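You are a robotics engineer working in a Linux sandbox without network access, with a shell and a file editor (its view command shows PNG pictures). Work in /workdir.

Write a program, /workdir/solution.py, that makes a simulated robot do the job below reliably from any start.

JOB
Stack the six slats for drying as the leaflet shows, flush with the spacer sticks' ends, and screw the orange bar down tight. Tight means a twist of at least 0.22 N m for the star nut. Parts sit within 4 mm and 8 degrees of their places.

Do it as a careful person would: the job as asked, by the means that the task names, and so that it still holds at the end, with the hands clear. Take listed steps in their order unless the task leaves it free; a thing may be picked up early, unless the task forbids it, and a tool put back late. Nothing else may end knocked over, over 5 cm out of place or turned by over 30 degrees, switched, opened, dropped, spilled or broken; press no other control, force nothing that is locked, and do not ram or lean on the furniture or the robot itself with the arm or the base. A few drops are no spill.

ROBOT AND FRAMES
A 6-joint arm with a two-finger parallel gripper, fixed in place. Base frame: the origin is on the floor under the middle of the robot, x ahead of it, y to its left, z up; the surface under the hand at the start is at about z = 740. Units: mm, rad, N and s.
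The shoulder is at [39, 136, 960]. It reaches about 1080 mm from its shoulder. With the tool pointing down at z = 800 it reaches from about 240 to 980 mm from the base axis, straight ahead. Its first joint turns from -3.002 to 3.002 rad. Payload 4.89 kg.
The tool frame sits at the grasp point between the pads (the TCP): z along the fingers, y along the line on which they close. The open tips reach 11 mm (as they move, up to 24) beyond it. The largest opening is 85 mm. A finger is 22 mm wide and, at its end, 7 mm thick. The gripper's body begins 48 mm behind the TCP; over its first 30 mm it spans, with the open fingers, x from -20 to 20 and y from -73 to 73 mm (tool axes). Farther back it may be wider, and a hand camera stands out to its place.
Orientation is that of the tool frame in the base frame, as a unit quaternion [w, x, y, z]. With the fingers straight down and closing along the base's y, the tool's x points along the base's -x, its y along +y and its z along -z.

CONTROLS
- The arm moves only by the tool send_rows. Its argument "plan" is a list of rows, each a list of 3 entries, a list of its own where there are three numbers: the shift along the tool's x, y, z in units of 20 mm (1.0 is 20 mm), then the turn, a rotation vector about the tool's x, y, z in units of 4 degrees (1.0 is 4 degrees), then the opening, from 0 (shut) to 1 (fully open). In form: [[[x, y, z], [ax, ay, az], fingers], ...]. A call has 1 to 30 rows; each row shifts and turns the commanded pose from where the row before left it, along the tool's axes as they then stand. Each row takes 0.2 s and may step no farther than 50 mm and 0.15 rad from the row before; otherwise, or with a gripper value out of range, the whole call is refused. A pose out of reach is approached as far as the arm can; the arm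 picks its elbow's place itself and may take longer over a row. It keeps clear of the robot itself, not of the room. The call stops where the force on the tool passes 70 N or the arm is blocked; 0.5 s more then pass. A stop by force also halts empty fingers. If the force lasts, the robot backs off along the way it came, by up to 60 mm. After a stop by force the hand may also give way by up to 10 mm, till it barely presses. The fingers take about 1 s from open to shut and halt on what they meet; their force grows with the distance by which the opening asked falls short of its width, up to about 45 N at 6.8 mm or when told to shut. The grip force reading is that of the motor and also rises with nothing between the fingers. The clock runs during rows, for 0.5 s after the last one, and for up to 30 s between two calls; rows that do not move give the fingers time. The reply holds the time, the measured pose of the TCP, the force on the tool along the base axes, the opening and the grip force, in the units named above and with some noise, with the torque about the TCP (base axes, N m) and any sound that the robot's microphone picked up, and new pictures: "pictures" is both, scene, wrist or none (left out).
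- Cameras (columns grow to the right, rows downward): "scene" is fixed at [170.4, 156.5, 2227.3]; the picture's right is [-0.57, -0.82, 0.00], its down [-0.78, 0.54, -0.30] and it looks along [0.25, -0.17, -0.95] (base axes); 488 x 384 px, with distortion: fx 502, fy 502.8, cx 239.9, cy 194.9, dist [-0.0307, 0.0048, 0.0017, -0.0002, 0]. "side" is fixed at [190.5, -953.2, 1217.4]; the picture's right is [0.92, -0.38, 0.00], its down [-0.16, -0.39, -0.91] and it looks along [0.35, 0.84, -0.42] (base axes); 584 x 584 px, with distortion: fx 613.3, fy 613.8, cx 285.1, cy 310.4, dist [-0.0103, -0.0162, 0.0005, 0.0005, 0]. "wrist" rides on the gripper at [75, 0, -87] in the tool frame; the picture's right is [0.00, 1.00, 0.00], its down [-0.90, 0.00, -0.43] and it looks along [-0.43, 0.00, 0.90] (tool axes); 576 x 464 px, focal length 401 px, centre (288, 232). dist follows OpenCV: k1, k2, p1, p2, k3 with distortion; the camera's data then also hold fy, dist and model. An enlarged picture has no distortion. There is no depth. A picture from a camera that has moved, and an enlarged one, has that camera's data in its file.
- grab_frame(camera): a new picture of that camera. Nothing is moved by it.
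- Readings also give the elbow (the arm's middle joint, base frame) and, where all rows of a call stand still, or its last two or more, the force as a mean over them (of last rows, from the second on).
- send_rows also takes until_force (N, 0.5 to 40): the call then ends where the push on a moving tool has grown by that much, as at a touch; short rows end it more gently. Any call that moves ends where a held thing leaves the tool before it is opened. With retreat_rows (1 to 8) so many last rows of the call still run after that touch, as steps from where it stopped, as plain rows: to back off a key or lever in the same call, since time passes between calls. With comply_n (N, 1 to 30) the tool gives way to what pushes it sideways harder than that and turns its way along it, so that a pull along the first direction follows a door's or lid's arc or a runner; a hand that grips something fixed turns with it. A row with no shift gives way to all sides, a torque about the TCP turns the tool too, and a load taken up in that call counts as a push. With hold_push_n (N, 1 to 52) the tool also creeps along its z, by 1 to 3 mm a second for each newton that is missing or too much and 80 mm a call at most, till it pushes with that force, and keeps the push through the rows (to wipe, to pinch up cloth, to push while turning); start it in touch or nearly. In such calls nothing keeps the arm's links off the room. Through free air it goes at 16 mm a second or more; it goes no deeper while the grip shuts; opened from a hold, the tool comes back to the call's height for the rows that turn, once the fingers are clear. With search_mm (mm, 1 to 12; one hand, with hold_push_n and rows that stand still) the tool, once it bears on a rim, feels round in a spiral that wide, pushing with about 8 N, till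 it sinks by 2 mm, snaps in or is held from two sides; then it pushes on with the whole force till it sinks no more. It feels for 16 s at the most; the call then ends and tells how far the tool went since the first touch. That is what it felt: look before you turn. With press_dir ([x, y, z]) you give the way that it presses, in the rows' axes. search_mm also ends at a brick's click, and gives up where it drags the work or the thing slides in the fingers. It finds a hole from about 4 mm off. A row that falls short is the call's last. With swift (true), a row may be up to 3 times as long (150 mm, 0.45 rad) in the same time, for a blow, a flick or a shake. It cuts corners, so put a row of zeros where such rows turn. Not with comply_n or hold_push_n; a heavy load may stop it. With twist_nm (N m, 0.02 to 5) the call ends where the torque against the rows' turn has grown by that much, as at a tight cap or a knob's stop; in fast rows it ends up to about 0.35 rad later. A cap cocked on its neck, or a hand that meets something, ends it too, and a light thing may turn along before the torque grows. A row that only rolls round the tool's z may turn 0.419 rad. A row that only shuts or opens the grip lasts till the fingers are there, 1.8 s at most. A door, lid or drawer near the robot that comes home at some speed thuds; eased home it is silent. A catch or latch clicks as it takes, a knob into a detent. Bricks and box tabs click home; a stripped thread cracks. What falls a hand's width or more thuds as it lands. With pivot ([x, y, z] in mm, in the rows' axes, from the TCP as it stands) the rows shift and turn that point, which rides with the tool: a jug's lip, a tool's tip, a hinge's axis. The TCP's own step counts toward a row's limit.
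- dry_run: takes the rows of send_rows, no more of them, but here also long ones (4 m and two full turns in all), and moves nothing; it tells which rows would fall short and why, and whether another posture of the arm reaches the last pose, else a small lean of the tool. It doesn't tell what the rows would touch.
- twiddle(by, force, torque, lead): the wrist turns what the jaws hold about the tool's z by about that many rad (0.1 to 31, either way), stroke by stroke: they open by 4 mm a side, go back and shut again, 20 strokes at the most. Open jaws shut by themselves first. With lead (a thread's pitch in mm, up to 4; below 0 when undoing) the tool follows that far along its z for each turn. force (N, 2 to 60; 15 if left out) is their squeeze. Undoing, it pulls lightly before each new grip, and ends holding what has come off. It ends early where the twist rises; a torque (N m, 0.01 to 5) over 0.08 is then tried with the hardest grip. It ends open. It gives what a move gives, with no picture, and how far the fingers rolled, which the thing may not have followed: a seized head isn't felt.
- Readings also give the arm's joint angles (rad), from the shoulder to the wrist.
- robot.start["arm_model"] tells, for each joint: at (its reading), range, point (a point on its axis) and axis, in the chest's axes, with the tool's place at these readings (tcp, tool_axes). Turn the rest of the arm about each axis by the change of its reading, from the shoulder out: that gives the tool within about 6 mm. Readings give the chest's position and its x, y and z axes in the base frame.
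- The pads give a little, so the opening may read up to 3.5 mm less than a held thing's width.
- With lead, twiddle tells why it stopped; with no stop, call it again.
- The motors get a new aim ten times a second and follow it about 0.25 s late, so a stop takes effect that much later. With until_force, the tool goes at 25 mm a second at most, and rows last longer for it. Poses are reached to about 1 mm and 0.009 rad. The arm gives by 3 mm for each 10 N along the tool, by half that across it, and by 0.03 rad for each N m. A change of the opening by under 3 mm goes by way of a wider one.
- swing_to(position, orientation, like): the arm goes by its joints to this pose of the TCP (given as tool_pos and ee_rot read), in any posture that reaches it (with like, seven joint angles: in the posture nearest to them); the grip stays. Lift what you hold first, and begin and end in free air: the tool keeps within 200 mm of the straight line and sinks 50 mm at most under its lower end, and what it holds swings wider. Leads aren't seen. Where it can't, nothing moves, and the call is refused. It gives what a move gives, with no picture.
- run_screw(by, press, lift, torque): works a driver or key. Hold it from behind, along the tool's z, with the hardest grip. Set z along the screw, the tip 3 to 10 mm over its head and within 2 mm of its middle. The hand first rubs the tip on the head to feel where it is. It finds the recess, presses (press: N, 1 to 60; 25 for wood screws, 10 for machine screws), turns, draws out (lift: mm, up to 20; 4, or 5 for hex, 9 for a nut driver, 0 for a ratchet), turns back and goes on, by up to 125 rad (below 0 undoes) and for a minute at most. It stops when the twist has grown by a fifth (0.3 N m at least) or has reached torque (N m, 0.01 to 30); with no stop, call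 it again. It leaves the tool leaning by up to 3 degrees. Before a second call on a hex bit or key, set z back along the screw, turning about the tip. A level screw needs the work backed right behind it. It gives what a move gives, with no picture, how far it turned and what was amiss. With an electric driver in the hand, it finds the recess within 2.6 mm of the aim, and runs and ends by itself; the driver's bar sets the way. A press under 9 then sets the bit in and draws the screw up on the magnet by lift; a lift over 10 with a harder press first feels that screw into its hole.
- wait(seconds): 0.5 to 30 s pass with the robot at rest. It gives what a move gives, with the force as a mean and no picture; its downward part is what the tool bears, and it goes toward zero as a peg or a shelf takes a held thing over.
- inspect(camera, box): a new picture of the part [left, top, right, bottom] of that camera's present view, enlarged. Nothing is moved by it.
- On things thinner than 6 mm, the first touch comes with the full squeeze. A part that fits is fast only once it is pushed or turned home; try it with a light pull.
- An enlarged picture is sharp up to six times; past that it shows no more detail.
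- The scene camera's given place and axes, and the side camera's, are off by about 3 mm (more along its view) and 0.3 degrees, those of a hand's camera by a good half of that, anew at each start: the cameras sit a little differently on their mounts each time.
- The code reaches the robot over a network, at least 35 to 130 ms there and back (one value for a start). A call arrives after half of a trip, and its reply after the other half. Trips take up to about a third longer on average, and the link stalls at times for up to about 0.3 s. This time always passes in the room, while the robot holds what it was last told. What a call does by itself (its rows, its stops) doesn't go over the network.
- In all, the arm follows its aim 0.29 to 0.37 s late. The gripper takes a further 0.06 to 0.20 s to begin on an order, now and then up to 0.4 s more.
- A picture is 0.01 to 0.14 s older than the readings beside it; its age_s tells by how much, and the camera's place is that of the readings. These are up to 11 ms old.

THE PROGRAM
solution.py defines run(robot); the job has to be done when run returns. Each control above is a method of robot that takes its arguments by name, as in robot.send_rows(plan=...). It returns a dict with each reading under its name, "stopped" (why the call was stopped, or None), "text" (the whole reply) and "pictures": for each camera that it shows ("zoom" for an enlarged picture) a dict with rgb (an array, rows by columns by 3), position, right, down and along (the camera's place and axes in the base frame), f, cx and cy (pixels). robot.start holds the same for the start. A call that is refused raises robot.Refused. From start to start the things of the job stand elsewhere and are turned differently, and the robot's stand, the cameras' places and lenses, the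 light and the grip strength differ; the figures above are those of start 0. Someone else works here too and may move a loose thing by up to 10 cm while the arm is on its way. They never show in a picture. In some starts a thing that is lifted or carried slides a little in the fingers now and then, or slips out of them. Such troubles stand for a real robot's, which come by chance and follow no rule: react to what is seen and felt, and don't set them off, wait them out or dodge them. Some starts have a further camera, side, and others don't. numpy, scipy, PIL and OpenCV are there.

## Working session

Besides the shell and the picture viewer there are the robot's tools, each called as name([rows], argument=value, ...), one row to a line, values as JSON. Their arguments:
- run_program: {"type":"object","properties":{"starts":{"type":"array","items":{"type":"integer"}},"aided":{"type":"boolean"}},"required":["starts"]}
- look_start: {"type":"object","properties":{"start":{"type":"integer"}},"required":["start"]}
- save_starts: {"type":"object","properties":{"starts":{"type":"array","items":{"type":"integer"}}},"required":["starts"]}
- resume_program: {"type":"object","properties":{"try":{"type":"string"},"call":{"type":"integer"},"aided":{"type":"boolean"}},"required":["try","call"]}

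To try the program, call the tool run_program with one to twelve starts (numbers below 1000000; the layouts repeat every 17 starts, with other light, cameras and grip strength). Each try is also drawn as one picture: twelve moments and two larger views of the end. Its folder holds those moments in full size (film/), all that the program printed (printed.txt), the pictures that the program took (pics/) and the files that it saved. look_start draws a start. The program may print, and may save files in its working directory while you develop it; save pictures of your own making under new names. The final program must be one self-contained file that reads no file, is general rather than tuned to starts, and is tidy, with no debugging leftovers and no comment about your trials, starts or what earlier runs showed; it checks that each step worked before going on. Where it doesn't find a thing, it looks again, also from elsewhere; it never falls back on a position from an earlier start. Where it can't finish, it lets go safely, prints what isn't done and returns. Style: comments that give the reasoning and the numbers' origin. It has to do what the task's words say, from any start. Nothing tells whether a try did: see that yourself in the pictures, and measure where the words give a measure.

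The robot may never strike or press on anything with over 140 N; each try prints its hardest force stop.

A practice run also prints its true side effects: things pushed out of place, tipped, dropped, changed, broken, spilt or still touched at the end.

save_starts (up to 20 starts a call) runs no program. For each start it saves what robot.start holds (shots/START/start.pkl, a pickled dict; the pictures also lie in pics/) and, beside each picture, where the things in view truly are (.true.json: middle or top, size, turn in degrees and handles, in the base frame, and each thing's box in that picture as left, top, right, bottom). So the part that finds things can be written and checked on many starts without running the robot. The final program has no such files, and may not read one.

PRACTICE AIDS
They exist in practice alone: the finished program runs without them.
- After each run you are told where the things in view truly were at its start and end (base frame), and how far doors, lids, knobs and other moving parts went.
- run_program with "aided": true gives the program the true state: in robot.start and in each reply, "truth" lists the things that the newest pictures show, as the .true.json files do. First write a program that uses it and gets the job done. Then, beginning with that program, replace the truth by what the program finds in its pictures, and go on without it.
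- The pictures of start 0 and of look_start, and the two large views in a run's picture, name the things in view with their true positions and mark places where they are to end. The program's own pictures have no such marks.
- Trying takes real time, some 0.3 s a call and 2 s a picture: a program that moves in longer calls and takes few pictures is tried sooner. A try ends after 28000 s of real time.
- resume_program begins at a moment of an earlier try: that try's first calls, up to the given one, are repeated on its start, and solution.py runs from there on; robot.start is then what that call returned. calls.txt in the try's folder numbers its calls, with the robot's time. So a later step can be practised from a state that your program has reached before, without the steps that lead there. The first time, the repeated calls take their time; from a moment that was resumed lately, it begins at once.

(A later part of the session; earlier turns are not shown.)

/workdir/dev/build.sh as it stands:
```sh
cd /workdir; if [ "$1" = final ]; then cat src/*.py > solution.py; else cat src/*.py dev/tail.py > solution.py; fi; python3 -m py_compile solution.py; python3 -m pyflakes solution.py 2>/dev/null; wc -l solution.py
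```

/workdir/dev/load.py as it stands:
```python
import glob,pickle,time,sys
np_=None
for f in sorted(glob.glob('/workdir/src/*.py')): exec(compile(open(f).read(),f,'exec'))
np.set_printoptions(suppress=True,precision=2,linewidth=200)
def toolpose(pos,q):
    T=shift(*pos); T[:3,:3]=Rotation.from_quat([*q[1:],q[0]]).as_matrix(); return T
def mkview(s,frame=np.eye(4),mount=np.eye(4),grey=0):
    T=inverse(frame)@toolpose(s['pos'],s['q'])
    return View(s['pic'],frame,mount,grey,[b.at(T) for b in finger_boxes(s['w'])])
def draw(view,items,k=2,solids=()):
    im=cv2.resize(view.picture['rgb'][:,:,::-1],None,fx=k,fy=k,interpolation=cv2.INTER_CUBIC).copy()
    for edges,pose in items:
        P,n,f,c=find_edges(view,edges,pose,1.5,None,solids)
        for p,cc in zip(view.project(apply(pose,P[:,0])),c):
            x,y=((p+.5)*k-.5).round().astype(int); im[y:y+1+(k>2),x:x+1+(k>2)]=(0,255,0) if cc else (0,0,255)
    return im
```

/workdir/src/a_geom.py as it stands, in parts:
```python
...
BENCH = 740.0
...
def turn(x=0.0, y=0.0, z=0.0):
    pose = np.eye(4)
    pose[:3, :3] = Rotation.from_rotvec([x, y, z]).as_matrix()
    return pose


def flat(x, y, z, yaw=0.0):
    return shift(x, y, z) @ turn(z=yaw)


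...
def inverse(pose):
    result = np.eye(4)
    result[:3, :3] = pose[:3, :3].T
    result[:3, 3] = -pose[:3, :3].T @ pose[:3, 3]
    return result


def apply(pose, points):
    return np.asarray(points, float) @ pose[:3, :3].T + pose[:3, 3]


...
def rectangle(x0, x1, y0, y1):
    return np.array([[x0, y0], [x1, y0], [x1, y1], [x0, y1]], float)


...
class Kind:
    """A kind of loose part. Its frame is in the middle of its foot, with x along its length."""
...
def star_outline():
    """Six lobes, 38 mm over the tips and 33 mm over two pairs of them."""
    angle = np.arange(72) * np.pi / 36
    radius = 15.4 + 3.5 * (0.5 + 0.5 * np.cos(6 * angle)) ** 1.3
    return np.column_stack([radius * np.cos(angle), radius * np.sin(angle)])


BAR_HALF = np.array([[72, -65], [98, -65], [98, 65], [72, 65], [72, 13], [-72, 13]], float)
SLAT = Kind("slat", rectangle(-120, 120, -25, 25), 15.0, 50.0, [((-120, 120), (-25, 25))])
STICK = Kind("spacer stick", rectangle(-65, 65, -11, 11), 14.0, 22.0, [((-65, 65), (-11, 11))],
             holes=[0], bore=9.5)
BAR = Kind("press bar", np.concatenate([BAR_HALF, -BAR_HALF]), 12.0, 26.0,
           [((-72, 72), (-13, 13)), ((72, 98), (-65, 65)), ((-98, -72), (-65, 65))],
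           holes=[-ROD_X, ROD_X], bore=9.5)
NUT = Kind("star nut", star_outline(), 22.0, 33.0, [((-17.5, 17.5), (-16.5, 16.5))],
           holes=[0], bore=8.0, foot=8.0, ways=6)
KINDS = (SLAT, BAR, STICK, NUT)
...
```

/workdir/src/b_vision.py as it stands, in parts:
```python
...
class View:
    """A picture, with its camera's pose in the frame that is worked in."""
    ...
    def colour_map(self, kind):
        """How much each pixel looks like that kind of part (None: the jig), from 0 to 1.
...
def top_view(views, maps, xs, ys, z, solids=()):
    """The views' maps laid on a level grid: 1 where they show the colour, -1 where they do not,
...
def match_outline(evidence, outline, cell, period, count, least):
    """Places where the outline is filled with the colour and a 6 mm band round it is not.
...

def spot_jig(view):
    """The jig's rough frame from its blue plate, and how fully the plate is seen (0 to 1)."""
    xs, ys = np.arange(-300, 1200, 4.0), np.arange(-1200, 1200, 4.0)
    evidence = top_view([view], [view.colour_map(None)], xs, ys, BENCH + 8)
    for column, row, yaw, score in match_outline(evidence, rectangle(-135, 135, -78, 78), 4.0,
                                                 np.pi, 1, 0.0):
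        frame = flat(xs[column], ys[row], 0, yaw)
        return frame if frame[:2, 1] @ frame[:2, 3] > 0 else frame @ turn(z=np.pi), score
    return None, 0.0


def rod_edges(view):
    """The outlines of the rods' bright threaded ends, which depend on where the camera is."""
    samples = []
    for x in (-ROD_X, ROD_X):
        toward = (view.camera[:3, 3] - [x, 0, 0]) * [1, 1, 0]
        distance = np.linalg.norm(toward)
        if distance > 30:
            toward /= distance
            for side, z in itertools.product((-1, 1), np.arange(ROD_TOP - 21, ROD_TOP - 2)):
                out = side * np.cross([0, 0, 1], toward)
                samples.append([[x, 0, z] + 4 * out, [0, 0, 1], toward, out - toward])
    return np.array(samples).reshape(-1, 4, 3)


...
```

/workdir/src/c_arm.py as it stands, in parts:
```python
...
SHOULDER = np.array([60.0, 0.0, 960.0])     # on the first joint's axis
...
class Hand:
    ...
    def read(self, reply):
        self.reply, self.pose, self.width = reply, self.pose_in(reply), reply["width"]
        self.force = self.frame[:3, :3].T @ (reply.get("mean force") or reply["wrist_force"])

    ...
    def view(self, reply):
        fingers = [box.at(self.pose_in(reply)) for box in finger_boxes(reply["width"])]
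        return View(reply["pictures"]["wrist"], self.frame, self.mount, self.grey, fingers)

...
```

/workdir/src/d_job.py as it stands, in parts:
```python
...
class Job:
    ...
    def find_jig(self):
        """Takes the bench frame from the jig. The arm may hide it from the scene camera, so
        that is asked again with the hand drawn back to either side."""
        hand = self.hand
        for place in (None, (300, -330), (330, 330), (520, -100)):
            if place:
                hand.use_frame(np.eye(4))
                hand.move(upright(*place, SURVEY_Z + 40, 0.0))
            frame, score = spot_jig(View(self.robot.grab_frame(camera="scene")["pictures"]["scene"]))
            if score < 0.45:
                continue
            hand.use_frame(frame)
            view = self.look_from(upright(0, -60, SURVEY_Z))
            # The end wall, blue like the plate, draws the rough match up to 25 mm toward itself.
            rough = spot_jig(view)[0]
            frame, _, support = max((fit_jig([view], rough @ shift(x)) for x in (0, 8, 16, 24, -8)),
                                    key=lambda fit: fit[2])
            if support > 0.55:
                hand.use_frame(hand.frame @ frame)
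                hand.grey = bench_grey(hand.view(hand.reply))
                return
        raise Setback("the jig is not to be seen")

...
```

View /workdir/dev/a.png

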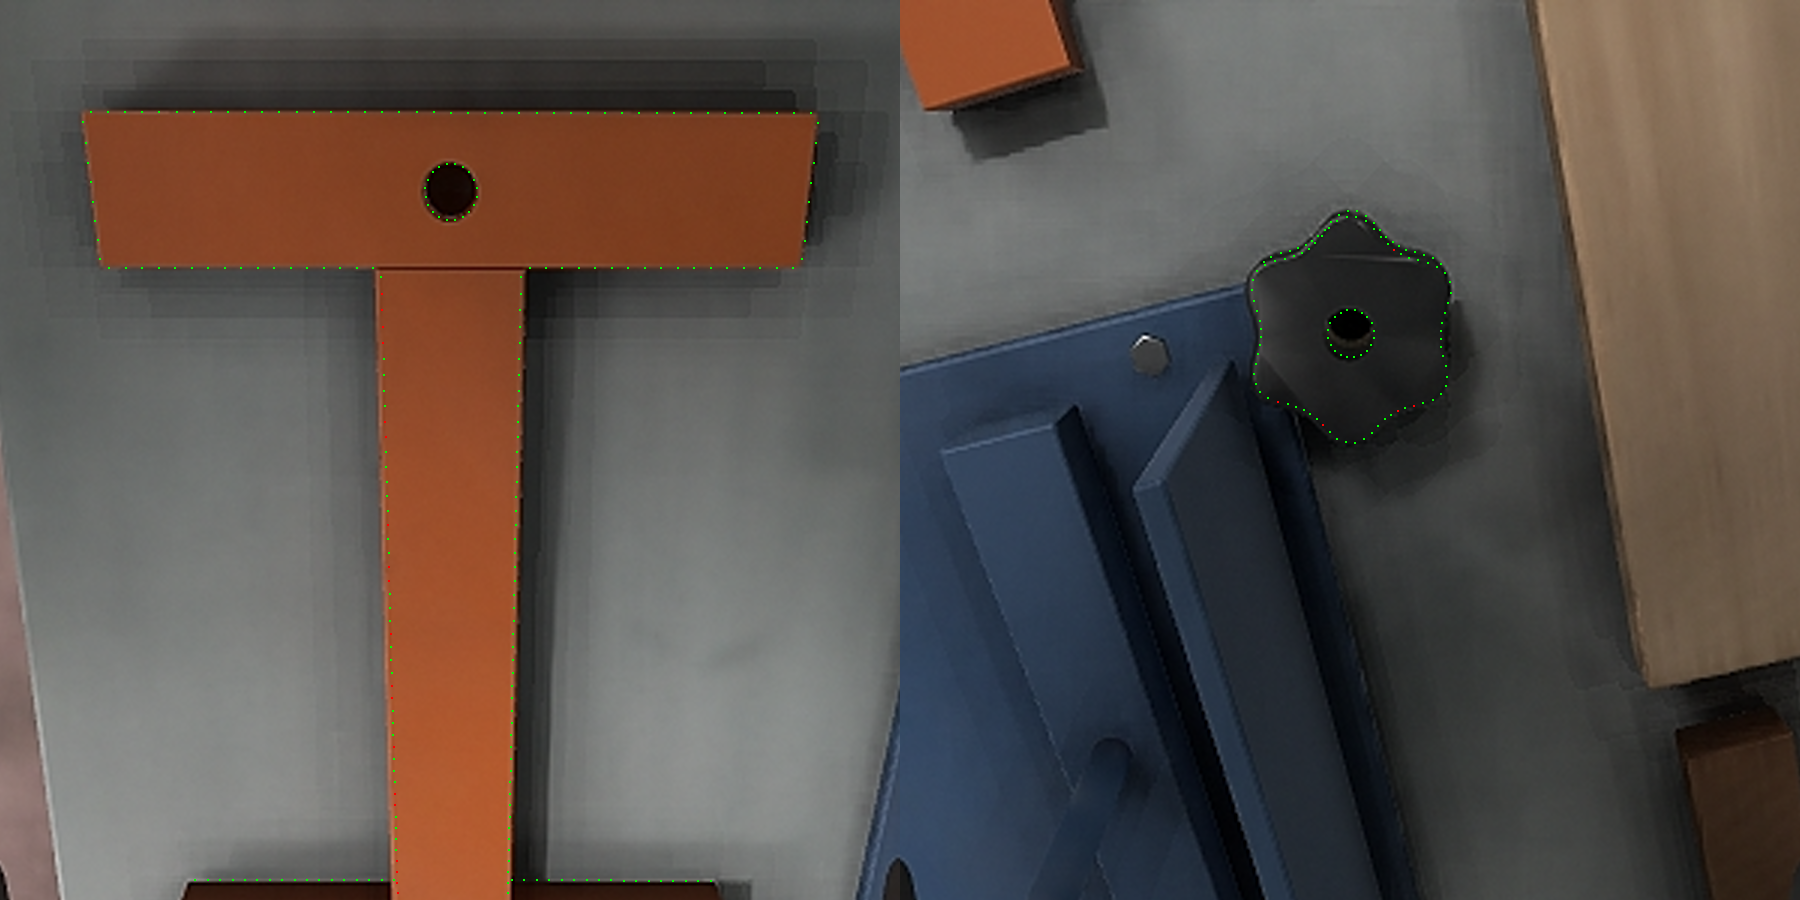

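```bash
cd /workdir && python3 - <<'E'
p='/workdir/src/a_geom.py'; s=open(p).read()
s=s.replace("radius = 15.4 + 3.5 *","radius = 16.2 + 3.25 *")
s=s.replace("[72, 13], [-72, 13]","[72, 14], [-72, 14]").replace("12.0, 26.0,","12.0, 28.0,").replace("((-72, 72), (-13, 13))","((-72, 72), (-14, 14))")
s=s.replace("bore=8.0, foot=8.0","bore=8.3, foot=10.0")
s=s.replace('SLAT = Kind("slat", rectangle(-120, 120, -25, 25), 15.0, 50.0, [((-120, 120), (-25, 25))])','# The wooden parts\' edges are eased, so their outlines show 0.2 mm inside their faces.\nSLAT = Kind("slat", rectangle(-119.8, 119.8, -24.8, 24.8), 15.0, 50.0, [((-120, 120), (-25, 25))])')
s=s.replace('rectangle(-65, 65, -11, 11), 14.0','rectangle(-65, 65, -10.8, 10.8), 14.0')
open(p,'w').write(s)
E
python3 dev/t7.py | cut -c1-900; sh dev/build.sh
```

```text
0 slat 0.98 [-1.13 -0.61 -0.  ]; 0 slat 0.99 [-1.   -0.49  0.  ]; 0 spacer stick 1.0 [0.28 0.04 0.  ]; 0 spacer stick 1.0 [0.14 0.1  0.  ]; 0 press bar 1.0 [ 0.9  -0.3   0.01]; 0 star nut 0.86 [0.12 0.03 0.  ]; 0 star nut 0.95 [0.21 0.02 0.  ]; 4 slat 1.0 [-0.22  0.21  0.  ]; 4 slat 1.0 [-0.14 -0.16 -0.  ]; 4 spacer stick 1.0 [-0.3  -0.18  0.  ]; 4 spacer stick 1.0 [ 0.4   0.14 -0.  ]; 4 press bar 1.0 [-0.65 -0.25  0.01]; 4 star nut 0.88 [ 0.47 -0.29 -0.  ]; 4 star nut 0.91 [-0.3 -0.4  0. ]; 8 slat 1.0 [-0.11  0.23 -0.  ]; 8 slat 0.97 [ 0.26 -0.04 -0.  ]; 8 spacer stick 1.0 [-0.7  -0.09  0.  ]; 8 spacer stick 1.0 [-0.46  0.29  0.  ]; 8 press bar 1.0 [-0.33 -0.39  0.01]; 8 star nut 0.91 [ 0.26 -0.42  0.  ]; 11 slat 1.0 [ 0.21 -0.47 -0.  ]; 11 slat 1.0 [ 0.26  0.16 -0.  ]; 11 spacer stick 0.94 [-0.62  0.13 -0.  ]; 11 spacer stick 1.0 [0.25 0.49 0.  ]; 11 press bar 1.0 [0.03 0.89 0.  ]; 11 
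slat ('x', (119.8), (15.0)) n211 -0.14; ('y', (24.8), (0.0)) n135 -0.22; ('y', (24.8), (15.0)) n1193 0.01
press bar ('hole', (12.0)) n160 -0.02; ('x', (72.0), (0.0)) n136 -0.42; ('x', (72.0), (12.0)) n272 -0.08; ('x', (98.0), (0.0)) n129 0.01; ('x', (98.0), (12.0)) n344 0.08; ('y', (14.0), (12.0)) n384 -0.03; ('y', (65.0), (12.0)) n128 -0.05
spacer stick ('hole', (14.0)) n160 0.01; ('x', (65.0), (0.0)) n49 -0.01; ('x', (65.0), (14.0)) n112 -0.02; ('y', (10.8), (14.0)) n688 -0.02
star nut (16, (10.0)) n24 -0.30; (16, (22.0)) n72 -0.01; (17, (10.0)) n48 -0.12; (17, (22.0)) n143 0.11; (18, (10.0)) n24 0.02; (18, (22.0)) n72 0.15; (19, (10.0)) n48 -0.08; (19, (22.0)) n144 -0.01; (4, (22.0)) n120 -0.19
1274 solution.py
```

run_program(starts=[4,9], aided=true)

```text
start 4: the program ran to its end; ended at 45 s after 17 calls; force stops 0; side effects: none; picture: runs/010_start4/film.png
truly, at the start (base frame, mm): fresh sawn slat middle [329.0, 513.0, 747.0], turned 46.0 degrees; fresh sawn slat middle [601.0, 181.0, 747.0], turned -127.0 degrees; spacer stick middle [413.0, 737.0, 747.0], turned -23.0 degrees; spacer stick middle [668.0, 481.0, 747.0], turned 114.0 degrees; fresh sawn slat middle [243.0, 555.0, 747.0], turned 47.0 degrees; fresh sawn slat middle [706.0, 152.0, 747.0], turned 48.0 degrees; spacer stick middle [474.0, 653.0, 747.0], turned 48.0 degrees; spacer stick middle [898.0, 327.0, 747.0], turned -2.0 degrees; fresh sawn slat middle [203.0, 620.0, 747.0], turned 44.0 degrees; fresh sawn slat middle [896.0, 71.0, 747.0], turned 25.0 degrees; press bar middle [418.0, 318.0, 746.0], turned -43.0 degrees; star nut middle [402.0, 493.0, 751.0], turned -148.0 degrees; star nut middle [671.0, 342.0, 751.0], turned -107.0 degrees
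truly, at the end (base frame, mm): fresh sawn slat middle [329.0, 513.0, 747.0], turned 46.0 degrees; fresh sawn slat middle [601.0, 181.0, 747.0], turned -127.0 degrees; spacer stick middle [413.0, 737.0, 747.0], turned -23.0 degrees; spacer stick middle [668.0, 481.0, 747.0], turned 114.0 degrees; fresh sawn slat middle [243.0, 555.0, 747.0], turned 47.0 degrees; fresh sawn slat middle [706.0, 152.0, 747.0], turned 48.0 degrees; spacer stick middle [474.0, 653.0, 747.0], turned 48.0 degrees; spacer stick middle [898.0, 327.0, 747.0], turned -2.0 degrees; fresh sawn slat middle [203.0, 620.0, 747.0], turned 44.0 degrees; fresh sawn slat middle [896.0, 71.0, 747.0], turned 25.0 degrees; press bar middle [418.0, 318.0, 746.0], turned -43.0 degrees; star nut middle [402.0, 493.0, 751.0], turned -148.0 degrees; star nut middle [671.0, 342.0, 751.0], turned -107.0 degrees; leaflet middle [764.0, 631.0, 873.0], turned -47.0 degrees
truly, parts that move: workshop door lever turns from 0 (shut) to 40 (open) degrees: -0 at the start, -0 to -0 on the way, -0 at the end
Not finished: the leaflet is not to be seen.

start 9: the program ran to its end; ended at 34 s after 13 calls; force stops 1, the hardest at 70 N; side effects: none; picture: runs/010_start9/film.png
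truly, at the start (base frame, mm): fresh sawn slat middle [548.0, 82.0, 747.0], turned 4.0 degrees; fresh sawn slat middle [518.0, -309.0, 747.0], turned 2.0 degrees; spacer stick middle [704.0, 194.0, 747.0], turned -93.0 degrees; spacer stick middle [738.0, -229.0, 747.0], turned -108.0 degrees; fresh sawn slat middle [519.0, 197.0, 747.0], turned 1.0 degrees; fresh sawn slat middle [545.0, -382.0, 747.0], turned 1.0 degrees; spacer stick middle [814.0, 282.0, 747.0], turned 4.0 degrees; spacer stick middle [746.0, -377.0, 747.0], turned -87.0 degrees; fresh sawn slat middle [593.0, 319.0, 747.0], turned 170.0 degrees; fresh sawn slat middle [581.0, -497.0, 747.0], turned -12.0 degrees; press bar middle [483.0, -87.0, 746.0], turned -95.0 degrees; star nut middle [762.0, 74.0, 751.0], turned 8.0 degrees; star nut middle [566.0, -232.0, 751.0], turned -174.0 degrees; leaflet middle [932.0, -34.0, 873.0], turned -92.0 degrees
truly, at the end (base frame, mm): fresh sawn slat middle [548.0, 82.0, 747.0], turned 4.0 degrees; fresh sawn slat middle [518.0, -309.0, 747.0], turned 2.0 degrees; spacer stick middle [704.0, 194.0, 747.0], turned -93.0 degrees; spacer stick middle [738.0, -229.0, 747.0], turned -108.0 degrees; fresh sawn slat middle [519.0, 197.0, 747.0], turned 1.0 degrees; fresh sawn slat middle [545.0, -382.0, 747.0], turned 1.0 degrees; spacer stick middle [814.0, 282.0, 747.0], turned 4.0 degrees; spacer stick middle [746.0, -377.0, 747.0], turned -87.0 degrees; fresh sawn slat middle [593.0, 319.0, 747.0], turned 170.0 degrees; fresh sawn slat middle [581.0, -497.0, 747.0], turned -12.0 degrees; press bar middle [483.0, -87.0, 746.0], turned -95.0 degrees; star nut middle [762.0, 74.0, 751.0], turned 8.0 degrees; star nut middle [566.0, -232.0, 751.0],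 turned -174.0 degrees
truly, parts that move: workshop door lever turns from 0 (shut) to 40 (open) degrees: -0 at the start, -0 to -0 on the way, -0 at the end
Not finished: stopped in row 8: the force on the tool passed its limit at 70 N (the readings are from after the stop); the commanded pose is now the measured one.
```

```bash
cd /workdir && cat runs/010_start9/log.txt runs/010_start4/log.txt; python3 - <<'E'
import pickle,numpy as np
for s in (4,9):
  for n,k,r in pickle.load(open(f'/workdir/runs/010_start{s}/rec.pkl','rb')):
    print(s,n,len(k.get('plan',[])),r.get('tool_pos'),r.get('ee_rot'),r.get('joint angles'),r.get('wrist_force'))
E
```

```text
[34] SETBACK in prepare stopped in row 8: the force on the tool passed its limit at 70 N (the readings are from after the stop); the commanded pose is now the measured one call 13 (414.5,-137.8,1065.2|[-129.2  124.    -5.2])
[34] END
[45] SETBACK in prepare the leaflet is not to be seen call 17 (89.4,-182.4,1057.7|[-127.   127.5   -0.2])
[45] END
4 start 0 [403.8, 476.6, 1111.8] [0.0, 0.0, 1.0, 0.0] [0.716, 0.192, 0.0, 1.438, 1.63, 1.571, 0.716] [-0.4, 0.0, 0.8]
4 grab_frame 0 None None None None
4 send_rows 8 [518.9, 398.1, 1060.0] [-0.002, -0.383, 0.924, 0.001] [0.492, 0.255, 0.0, 1.492, 1.745, 1.569, -0.295] [0.1, -0.2, -0.4]
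4 send_rows 1 [519.0, 398.1, 1059.8] [-0.001, -0.383, 0.924, 0.0] [0.492, 0.255, 0.0, 1.494, 1.745, 1.571, -0.293] [0.4, -0.7, 0.6]
4 send_rows 26 [819.2, 351.4, 1060.2] [0.0, 0.923, 0.385, -0.001] [0.274, 0.951, 0.0, 0.374, 1.325, 1.573, 2.625] [0.3, -0.9, 0.5]
4 send_rows 1 [819.1, 351.6, 1059.9] [0.001, 0.923, 0.386, -0.001] [0.274, 0.951, 0.0, 0.375, 1.325, 1.573, 2.623] [0.6, -0.2, 0.6]
4 send_rows 6 [729.2, 199.6, 1058.5] [-0.001, 0.924, 0.382, 0.001] [0.096, 0.476, 0.0, 1.19, 1.669, 1.567, 2.452] [-0.4, 0.0, 1.7]
4 send_rows 1 [729.4, 200.0, 1058.7] [-0.001, 0.924, 0.382, 0.0] [0.096, 0.476, 0.0, 1.189, 1.665, 1.569, 2.454] [-0.2, -0.6, 0.4]
4 send_rows 10 [596.6, 471.8, 1059.1] [0.002, 0.923, 0.386, 0.0] [0.534, 0.52, 0.0, 1.122, 1.641, 1.574, 2.882] [0.3, -0.5, 0.6]
4 send_rows 1 [596.5, 472.0, 1059.1] [0.001, 0.923, 0.386, 0.0] [0.534, 0.518, 0.0, 1.122, 1.642, 1.573, 2.883] [-0.4, -0.4, 0.4]
4 send_rows 30 [394.2, 592.4, 1060.7] [0.002, -0.632, 0.775, 0.0] [0.859, 0.428, 0.0, 1.257, 1.689, 1.571, -0.51] [0.4, 0.2, -1.3]
4 send_rows 20 [255.4, 673.6, 1060.5] [0.001, 0.924, 0.382, 0.003] [1.098, 0.483, 0.0, 1.175, 1.66, 1.578, -2.827] [-0.2, 0.2, 0.1]
4 send_rows 1 [255.6, 673.5, 1060.3] [0.001, 0.925, 0.381, 0.003] [1.098, 0.483, 0.0, 1.175, 1.662, 1.576, -2.826] [0.9, 0.8, 0.0]
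4 send_rows 6 [337.3, 791.8, 1058.6] [0.001, 0.923, 0.386, -0.002] [1.073, 0.969, 0.0, 0.346, 1.309, 1.569, -2.861] [-0.4, 0.2, -0.6]
4 send_rows 1 [337.4, 791.7, 1058.5] [0.0, 0.923, 0.385, -0.003] [1.073, 0.967, 0.0, 0.347, 1.309, 1.569, -2.861] [0.8, 0.4, 0.9]
4 send_rows 30 [505.5, 691.7, 1058.0] [0.001, -0.105, 0.995, 0.001] [0.834, 0.871, 0.0, 0.532, 1.403, 1.571, 0.627] [0.2, 0.3, 0.6]
4 send_rows 20 [618.8, 624.4, 1057.7] [-0.002, 0.925, 0.38, 0.0] [0.679, 0.949, 0.0, 0.386, 1.335, 1.567, 3.04] [-0.9, 0.9, -0.4]
4 send_rows 1 [618.5, 624.6, 1057.7] [-0.001, 0.924, 0.382, 0.0] [0.681, 0.949, 0.0, 0.386, 1.337, 1.569, 3.039] [0.1, 0.4, -0.2]
9 start 0 [611.9, 107.6, 1071.6] [0.0, 0.001, 1.0, 0.0] [-0.047, 0.141, 0.0, 1.6, 1.742, 1.571, -0.047] [0.1, 0.7, -0.2]
9 grab_frame 0 None None None None
9 send_rows 7 [595.6, -88.0, 1059.3] [0.0, 0.001, 1.0, 0.001] [-0.414, 0.099, 0.0, 1.679, 1.778, 1.569, -0.412] [-0.7, -0.2, -0.3]
9 send_rows 1 [595.6, -87.7, 1059.4] [0.0, 0.001, 1.0, 0.0] [-0.412, 0.099, 0.0, 1.679, 1.78, 1.571, -0.41] [0.6, 0.0, -0.4]
9 send_rows 26 [824.6, -344.8, 1061.3] [0.0, 1.0, 0.003, -0.002] [-0.583, 0.969, 0.0, 0.339, 1.304, 1.573, 2.553] [-0.1, 0.9, 0.1]
9 send_rows 1 [824.6, -344.7, 1061.1] [0.0, 1.0, 0.004, -0.002] [-0.583, 0.969, 0.0, 0.339, 1.306, 1.573, 2.552] [-0.6, 0.1, 0.1]
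9 send_rows 8 [609.5, -375.8, 1059.5] [-0.001, 1.0, -0.001, 0.002] [-0.803, 0.394, 0.0, 1.307, 1.702, 1.567, 2.339] [1.2, 0.2, 0.4]
9 send_rows 1 [610.0, -375.7, 1059.3] [-0.001, 1.0, -0.001, 0.0] [-0.803, 0.396, 0.0, 1.304, 1.7, 1.569, 2.34] [0.2, 0.4, -0.9]
9 send_rows 10 [708.1, -84.9, 1058.4] [0.003, 1.0, 0.003, -0.002] [-0.335, 0.367, 0.0, 1.347, 1.714, 1.576, 2.801] [-0.4, 0.1, -0.3]
9 send_rows 1 [708.1, -85.0, 1058.5] [0.001, 1.0, 0.004, -0.001] [-0.335, 0.367, 0.0, 1.349, 1.714, 1.574, 2.8] [-0.4, -0.6, -0.4]
9 send_rows 30 [649.2, 140.6, 1058.0] [0.0, -0.286, 0.958, -0.001] [0.012, 0.251, 0.0, 1.504, 1.756, 1.573, -0.567] [0.0, 1.1, 0.7]
9 send_rows 20 [609.1, 295.4, 1059.9] [0.0, 1.0, 0.0, 0.0] [0.278, 0.293, 0.0, 1.445, 1.738, 1.571, -2.864] [0.5, -0.1, 1.1]
9 send_rows 1 [609.3, 295.1, 1059.9] [0.0, 1.0, -0.001, 0.0] [0.278, 0.291, 0.0, 1.445, 1.738, 1.571, -2.862] [0.1, -0.3, -0.1]
9 send_rows 8 [786.3, 329.4, 1065.2] [-0.026, 0.999, 0.021, 0.015] [0.244, 0.73, 0.0, 0.775, 1.545, 1.527, -2.939] [0.2, -1.1, 0.6]
```

View /workdir/runs/010_start9/film.png

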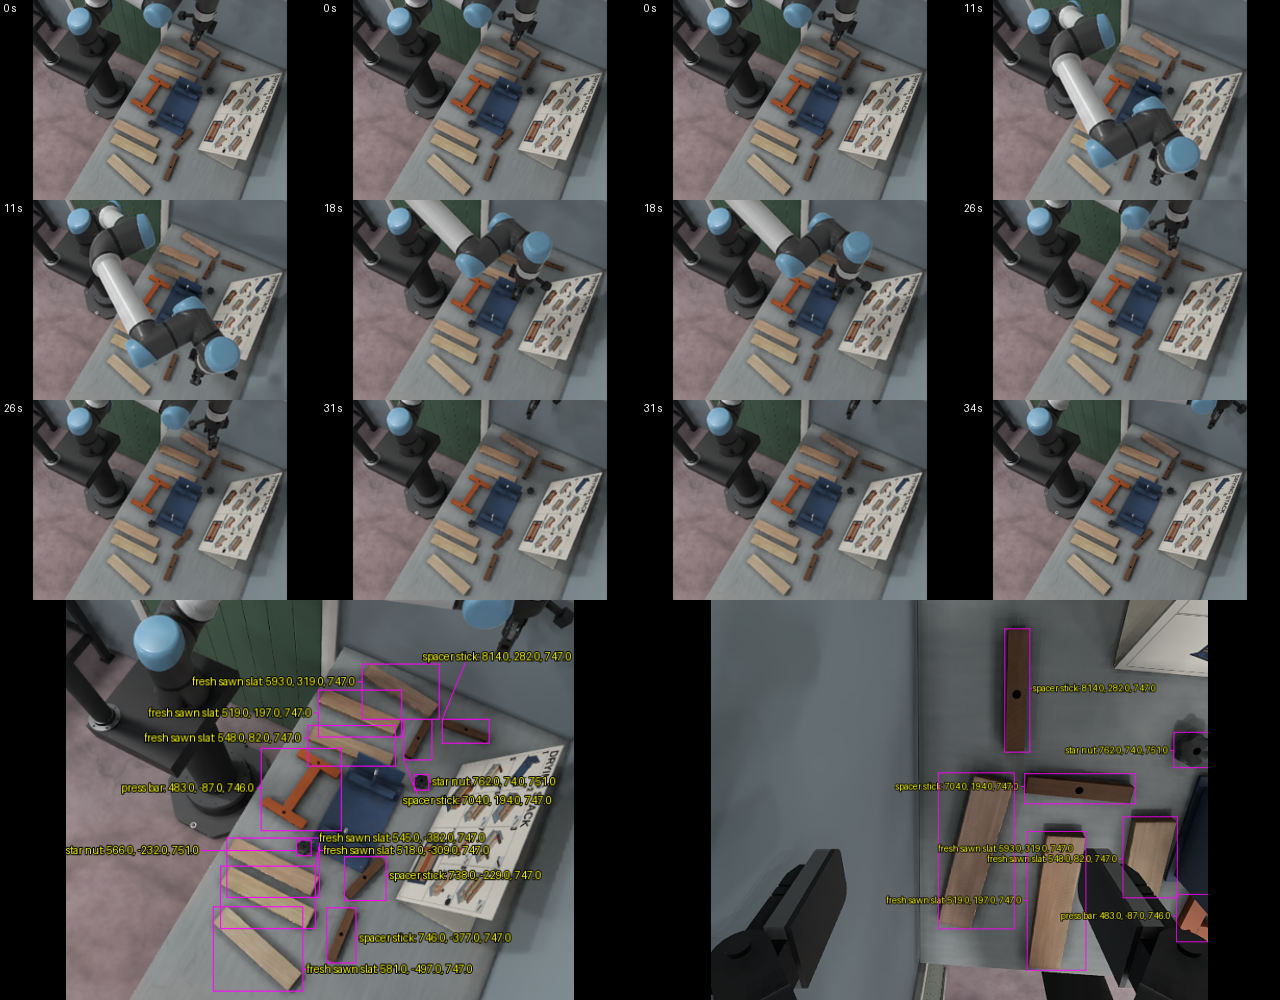

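```bash
cd /workdir && python3 - <<'E'
p='/workdir/src/b_vision.py'; s=open(p).read()
i=s.index('def spot_jig'); j=s.index('def rod_edges')
s=s[:i]+'''def spot_jig(view, robot):
    """The jig's rough frame from its blue plate, with y pointing away from the robot's place,
    and how fully the plate is seen (0 to 1)."""
    xs, ys = np.arange(-300, 1200, 4.0), np.arange(-1200, 1200, 4.0)
    evidence = top_view([view], [view.colour_map(None)], xs, ys, BENCH + 8)
    column, row, yaw, score = next(match_outline(evidence, rectangle(-135, 135, -78, 78), 4.0,
                                                 np.pi, 1, -1.0))
    frame = flat(xs[column], ys[row], 0, yaw)
    return frame if apply(inverse(frame), robot)[1] < 0 else frame @ turn(z=np.pi), score


'''+s[j:]
open(p,'w').write(s)
p='/workdir/src/d_job.py'; s=open(p).read()
s=s.replace('''            frame, score = spot_jig(View(self.robot.grab_frame(camera="scene")["pictures"]["scene"]))
''','''            scene = View(self.robot.grab_frame(camera="scene")["pictures"]["scene"])
            frame, score = spot_jig(scene, SHOULDER)
''').replace("rough = spot_jig(view)[0]","rough, _ = spot_jig(view, apply(inverse(hand.frame), SHOULDER))")
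open(p,'w').write(s)
E
sh dev/build.sh
```

```text
1275 solution.py
```

run_program(starts=[4,9], aided=true)

```text
start 4: the program ran to its end; ended at 26 s after 14 calls; force stops 0; side effects: none; picture: runs/011_start4/film.png
truly, at the start (base frame, mm): fresh sawn slat middle [329.0, 513.0, 747.0], turned 46.0 degrees; fresh sawn slat middle [601.0, 181.0, 747.0], turned -127.0 degrees; spacer stick middle [413.0, 737.0, 747.0], turned -23.0 degrees; spacer stick middle [668.0, 481.0, 747.0], turned 114.0 degrees; fresh sawn slat middle [243.0, 555.0, 747.0], turned 47.0 degrees; fresh sawn slat middle [706.0, 152.0, 747.0], turned 48.0 degrees; spacer stick middle [474.0, 653.0, 747.0], turned 48.0 degrees; spacer stick middle [898.0, 327.0, 747.0], turned -2.0 degrees; fresh sawn slat middle [203.0, 620.0, 747.0], turned 44.0 degrees; fresh sawn slat middle [896.0, 71.0, 747.0], turned 25.0 degrees; press bar middle [418.0, 318.0, 746.0], turned -43.0 degrees; star nut middle [402.0, 493.0, 751.0], turned -148.0 degrees; star nut middle [671.0, 342.0, 751.0], turned -107.0 degrees
truly, at the end (base frame, mm): fresh sawn slat middle [329.0, 513.0, 747.0], turned 46.0 degrees; fresh sawn slat middle [601.0, 181.0, 747.0], turned -127.0 degrees; spacer stick middle [413.0, 737.0, 747.0], turned -23.0 degrees; spacer stick middle [668.0, 481.0, 747.0], turned 114.0 degrees; fresh sawn slat middle [243.0, 555.0, 747.0], turned 47.0 degrees; fresh sawn slat middle [706.0, 152.0, 747.0], turned 48.0 degrees; spacer stick middle [474.0, 653.0, 747.0], turned 48.0 degrees; spacer stick middle [898.0, 327.0, 747.0], turned -2.0 degrees; fresh sawn slat middle [203.0, 620.0, 747.0], turned 44.0 degrees; fresh sawn slat middle [896.0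, 71.0, 747.0], turned 25.0 degrees; press bar middle [418.0, 318.0, 746.0], turned -43.0 degrees; star nut middle [402.0, 493.0, 751.0], turned -148.0 degrees; star nut middle [671.0, 342.0, 751.0], turned -107.0 degrees
truly, parts that move: workshop door lever turns from 0 (shut) to 40 (open) degrees: -0 at the start, -0 to -0 on the way, -0 at the end; brown mailer left inner wall turns from 90 (shut) to 0 (open) degrees: 0 at the start, 0 to 0 on the way, 0 at the end; brown mailer left wall top turns from 90 (shut) to 0 (open) degrees: 0 at the start, 0 to 0 on the way, 0 at the end
Not finished: the arm fell short of its aim.

start 9: the program ran to its end; ended at 1396 s after 740 calls; force stops 0; side effects: none; picture: runs/011_start9/film.png
truly, at the start (base frame, mm): fresh sawn slat middle [548.0, 82.0, 747.0], turned 4.0 degrees; fresh sawn slat middle [518.0, -309.0, 747.0], turned 2.0 degrees; spacer stick middle [704.0, 194.0, 747.0], turned -93.0 degrees; spacer stick middle [738.0, -229.0, 747.0], turned -108.0 degrees; fresh sawn slat middle [519.0, 197.0, 747.0], turned 1.0 degrees; fresh sawn slat middle [545.0, -382.0, 747.0], turned 1.0 degrees; spacer stick middle [814.0, 282.0, 747.0], turned 4.0 degrees; spacer stick middle [746.0, -377.0, 747.0], turned -87.0 degrees; fresh sawn slat middle [593.0, 319.0, 747.0], turned 170.0 degrees; fresh sawn slat middle [581.0, -497.0, 747.0], turned -12.0 degrees; press bar middle [483.0, -87.0, 746.0], turned -95.0 degrees; star nut middle [762.0, 74.0, 751.0], turned 8.0 degrees; star nut middle [566.0, -232.0, 751.0], turned -174.0 degrees; leaflet middle [932.0, -34.0, 873.0], turned -92.0 degrees
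truly, at the end (base frame, mm): fresh sawn slat middle [609.0, -85.0, 771.0], turned -90.0 degrees; fresh sawn slat middle [690.0, -85.0, 829.0], turned -90.0 degrees; spacer stick middle [650.0, 0.0, 786.0], turned 0.0 degrees; spacer stick middle [650.0, -171.0, 786.0], turned 0.0 degrees; fresh sawn slat middle [690.0, -85.0, 800.0], turned -90.0 degrees; fresh sawn slat middle [610.0, -86.0, 829.0], turned -90.0 degrees; spacer stick middle [650.0, -171.0, 814.0], turned -1.0 degrees; spacer stick middle [651.0, 0.0, 815.0], turned 0.0 degrees; fresh sawn slat middle [609.0, -86.0, 800.0], turned 90.0 degrees; fresh sawn slat middle [690.0, -85.0, 771.0], turned -90.0 degrees; press bar middle [650.0, -86.0, 842.0], turned 90.0 degrees; star nut middle [650.0, 0.0, 859.0], turned -14.0 degrees; star nut middle [650.0, -170.0, 859.0], turned -112.0 degrees; leaflet middle [932.0, -34.0, 873.0], turned -92.0 degrees
truly, parts that move: workshop door lever turns from 0 (shut) to 40 (open) degrees: -0 at the start, -0 to -0 on the way, -0 at the end; brown mailer left inner wall turns from 90 (shut) to 0 (open) degrees: 0 at the start, 0 to 0 on the way, 0 at the end; brown mailer left wall top turns from 90 (shut) to 0 (open) degrees: 0 at the start, 0 to 0 on the way, 0 at the end; brown mailer left outer wall turns from 90 (shut) to 0 (open) degrees: 0 at the start, 0 to 0 on the way, 0 at the end
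Done.
```

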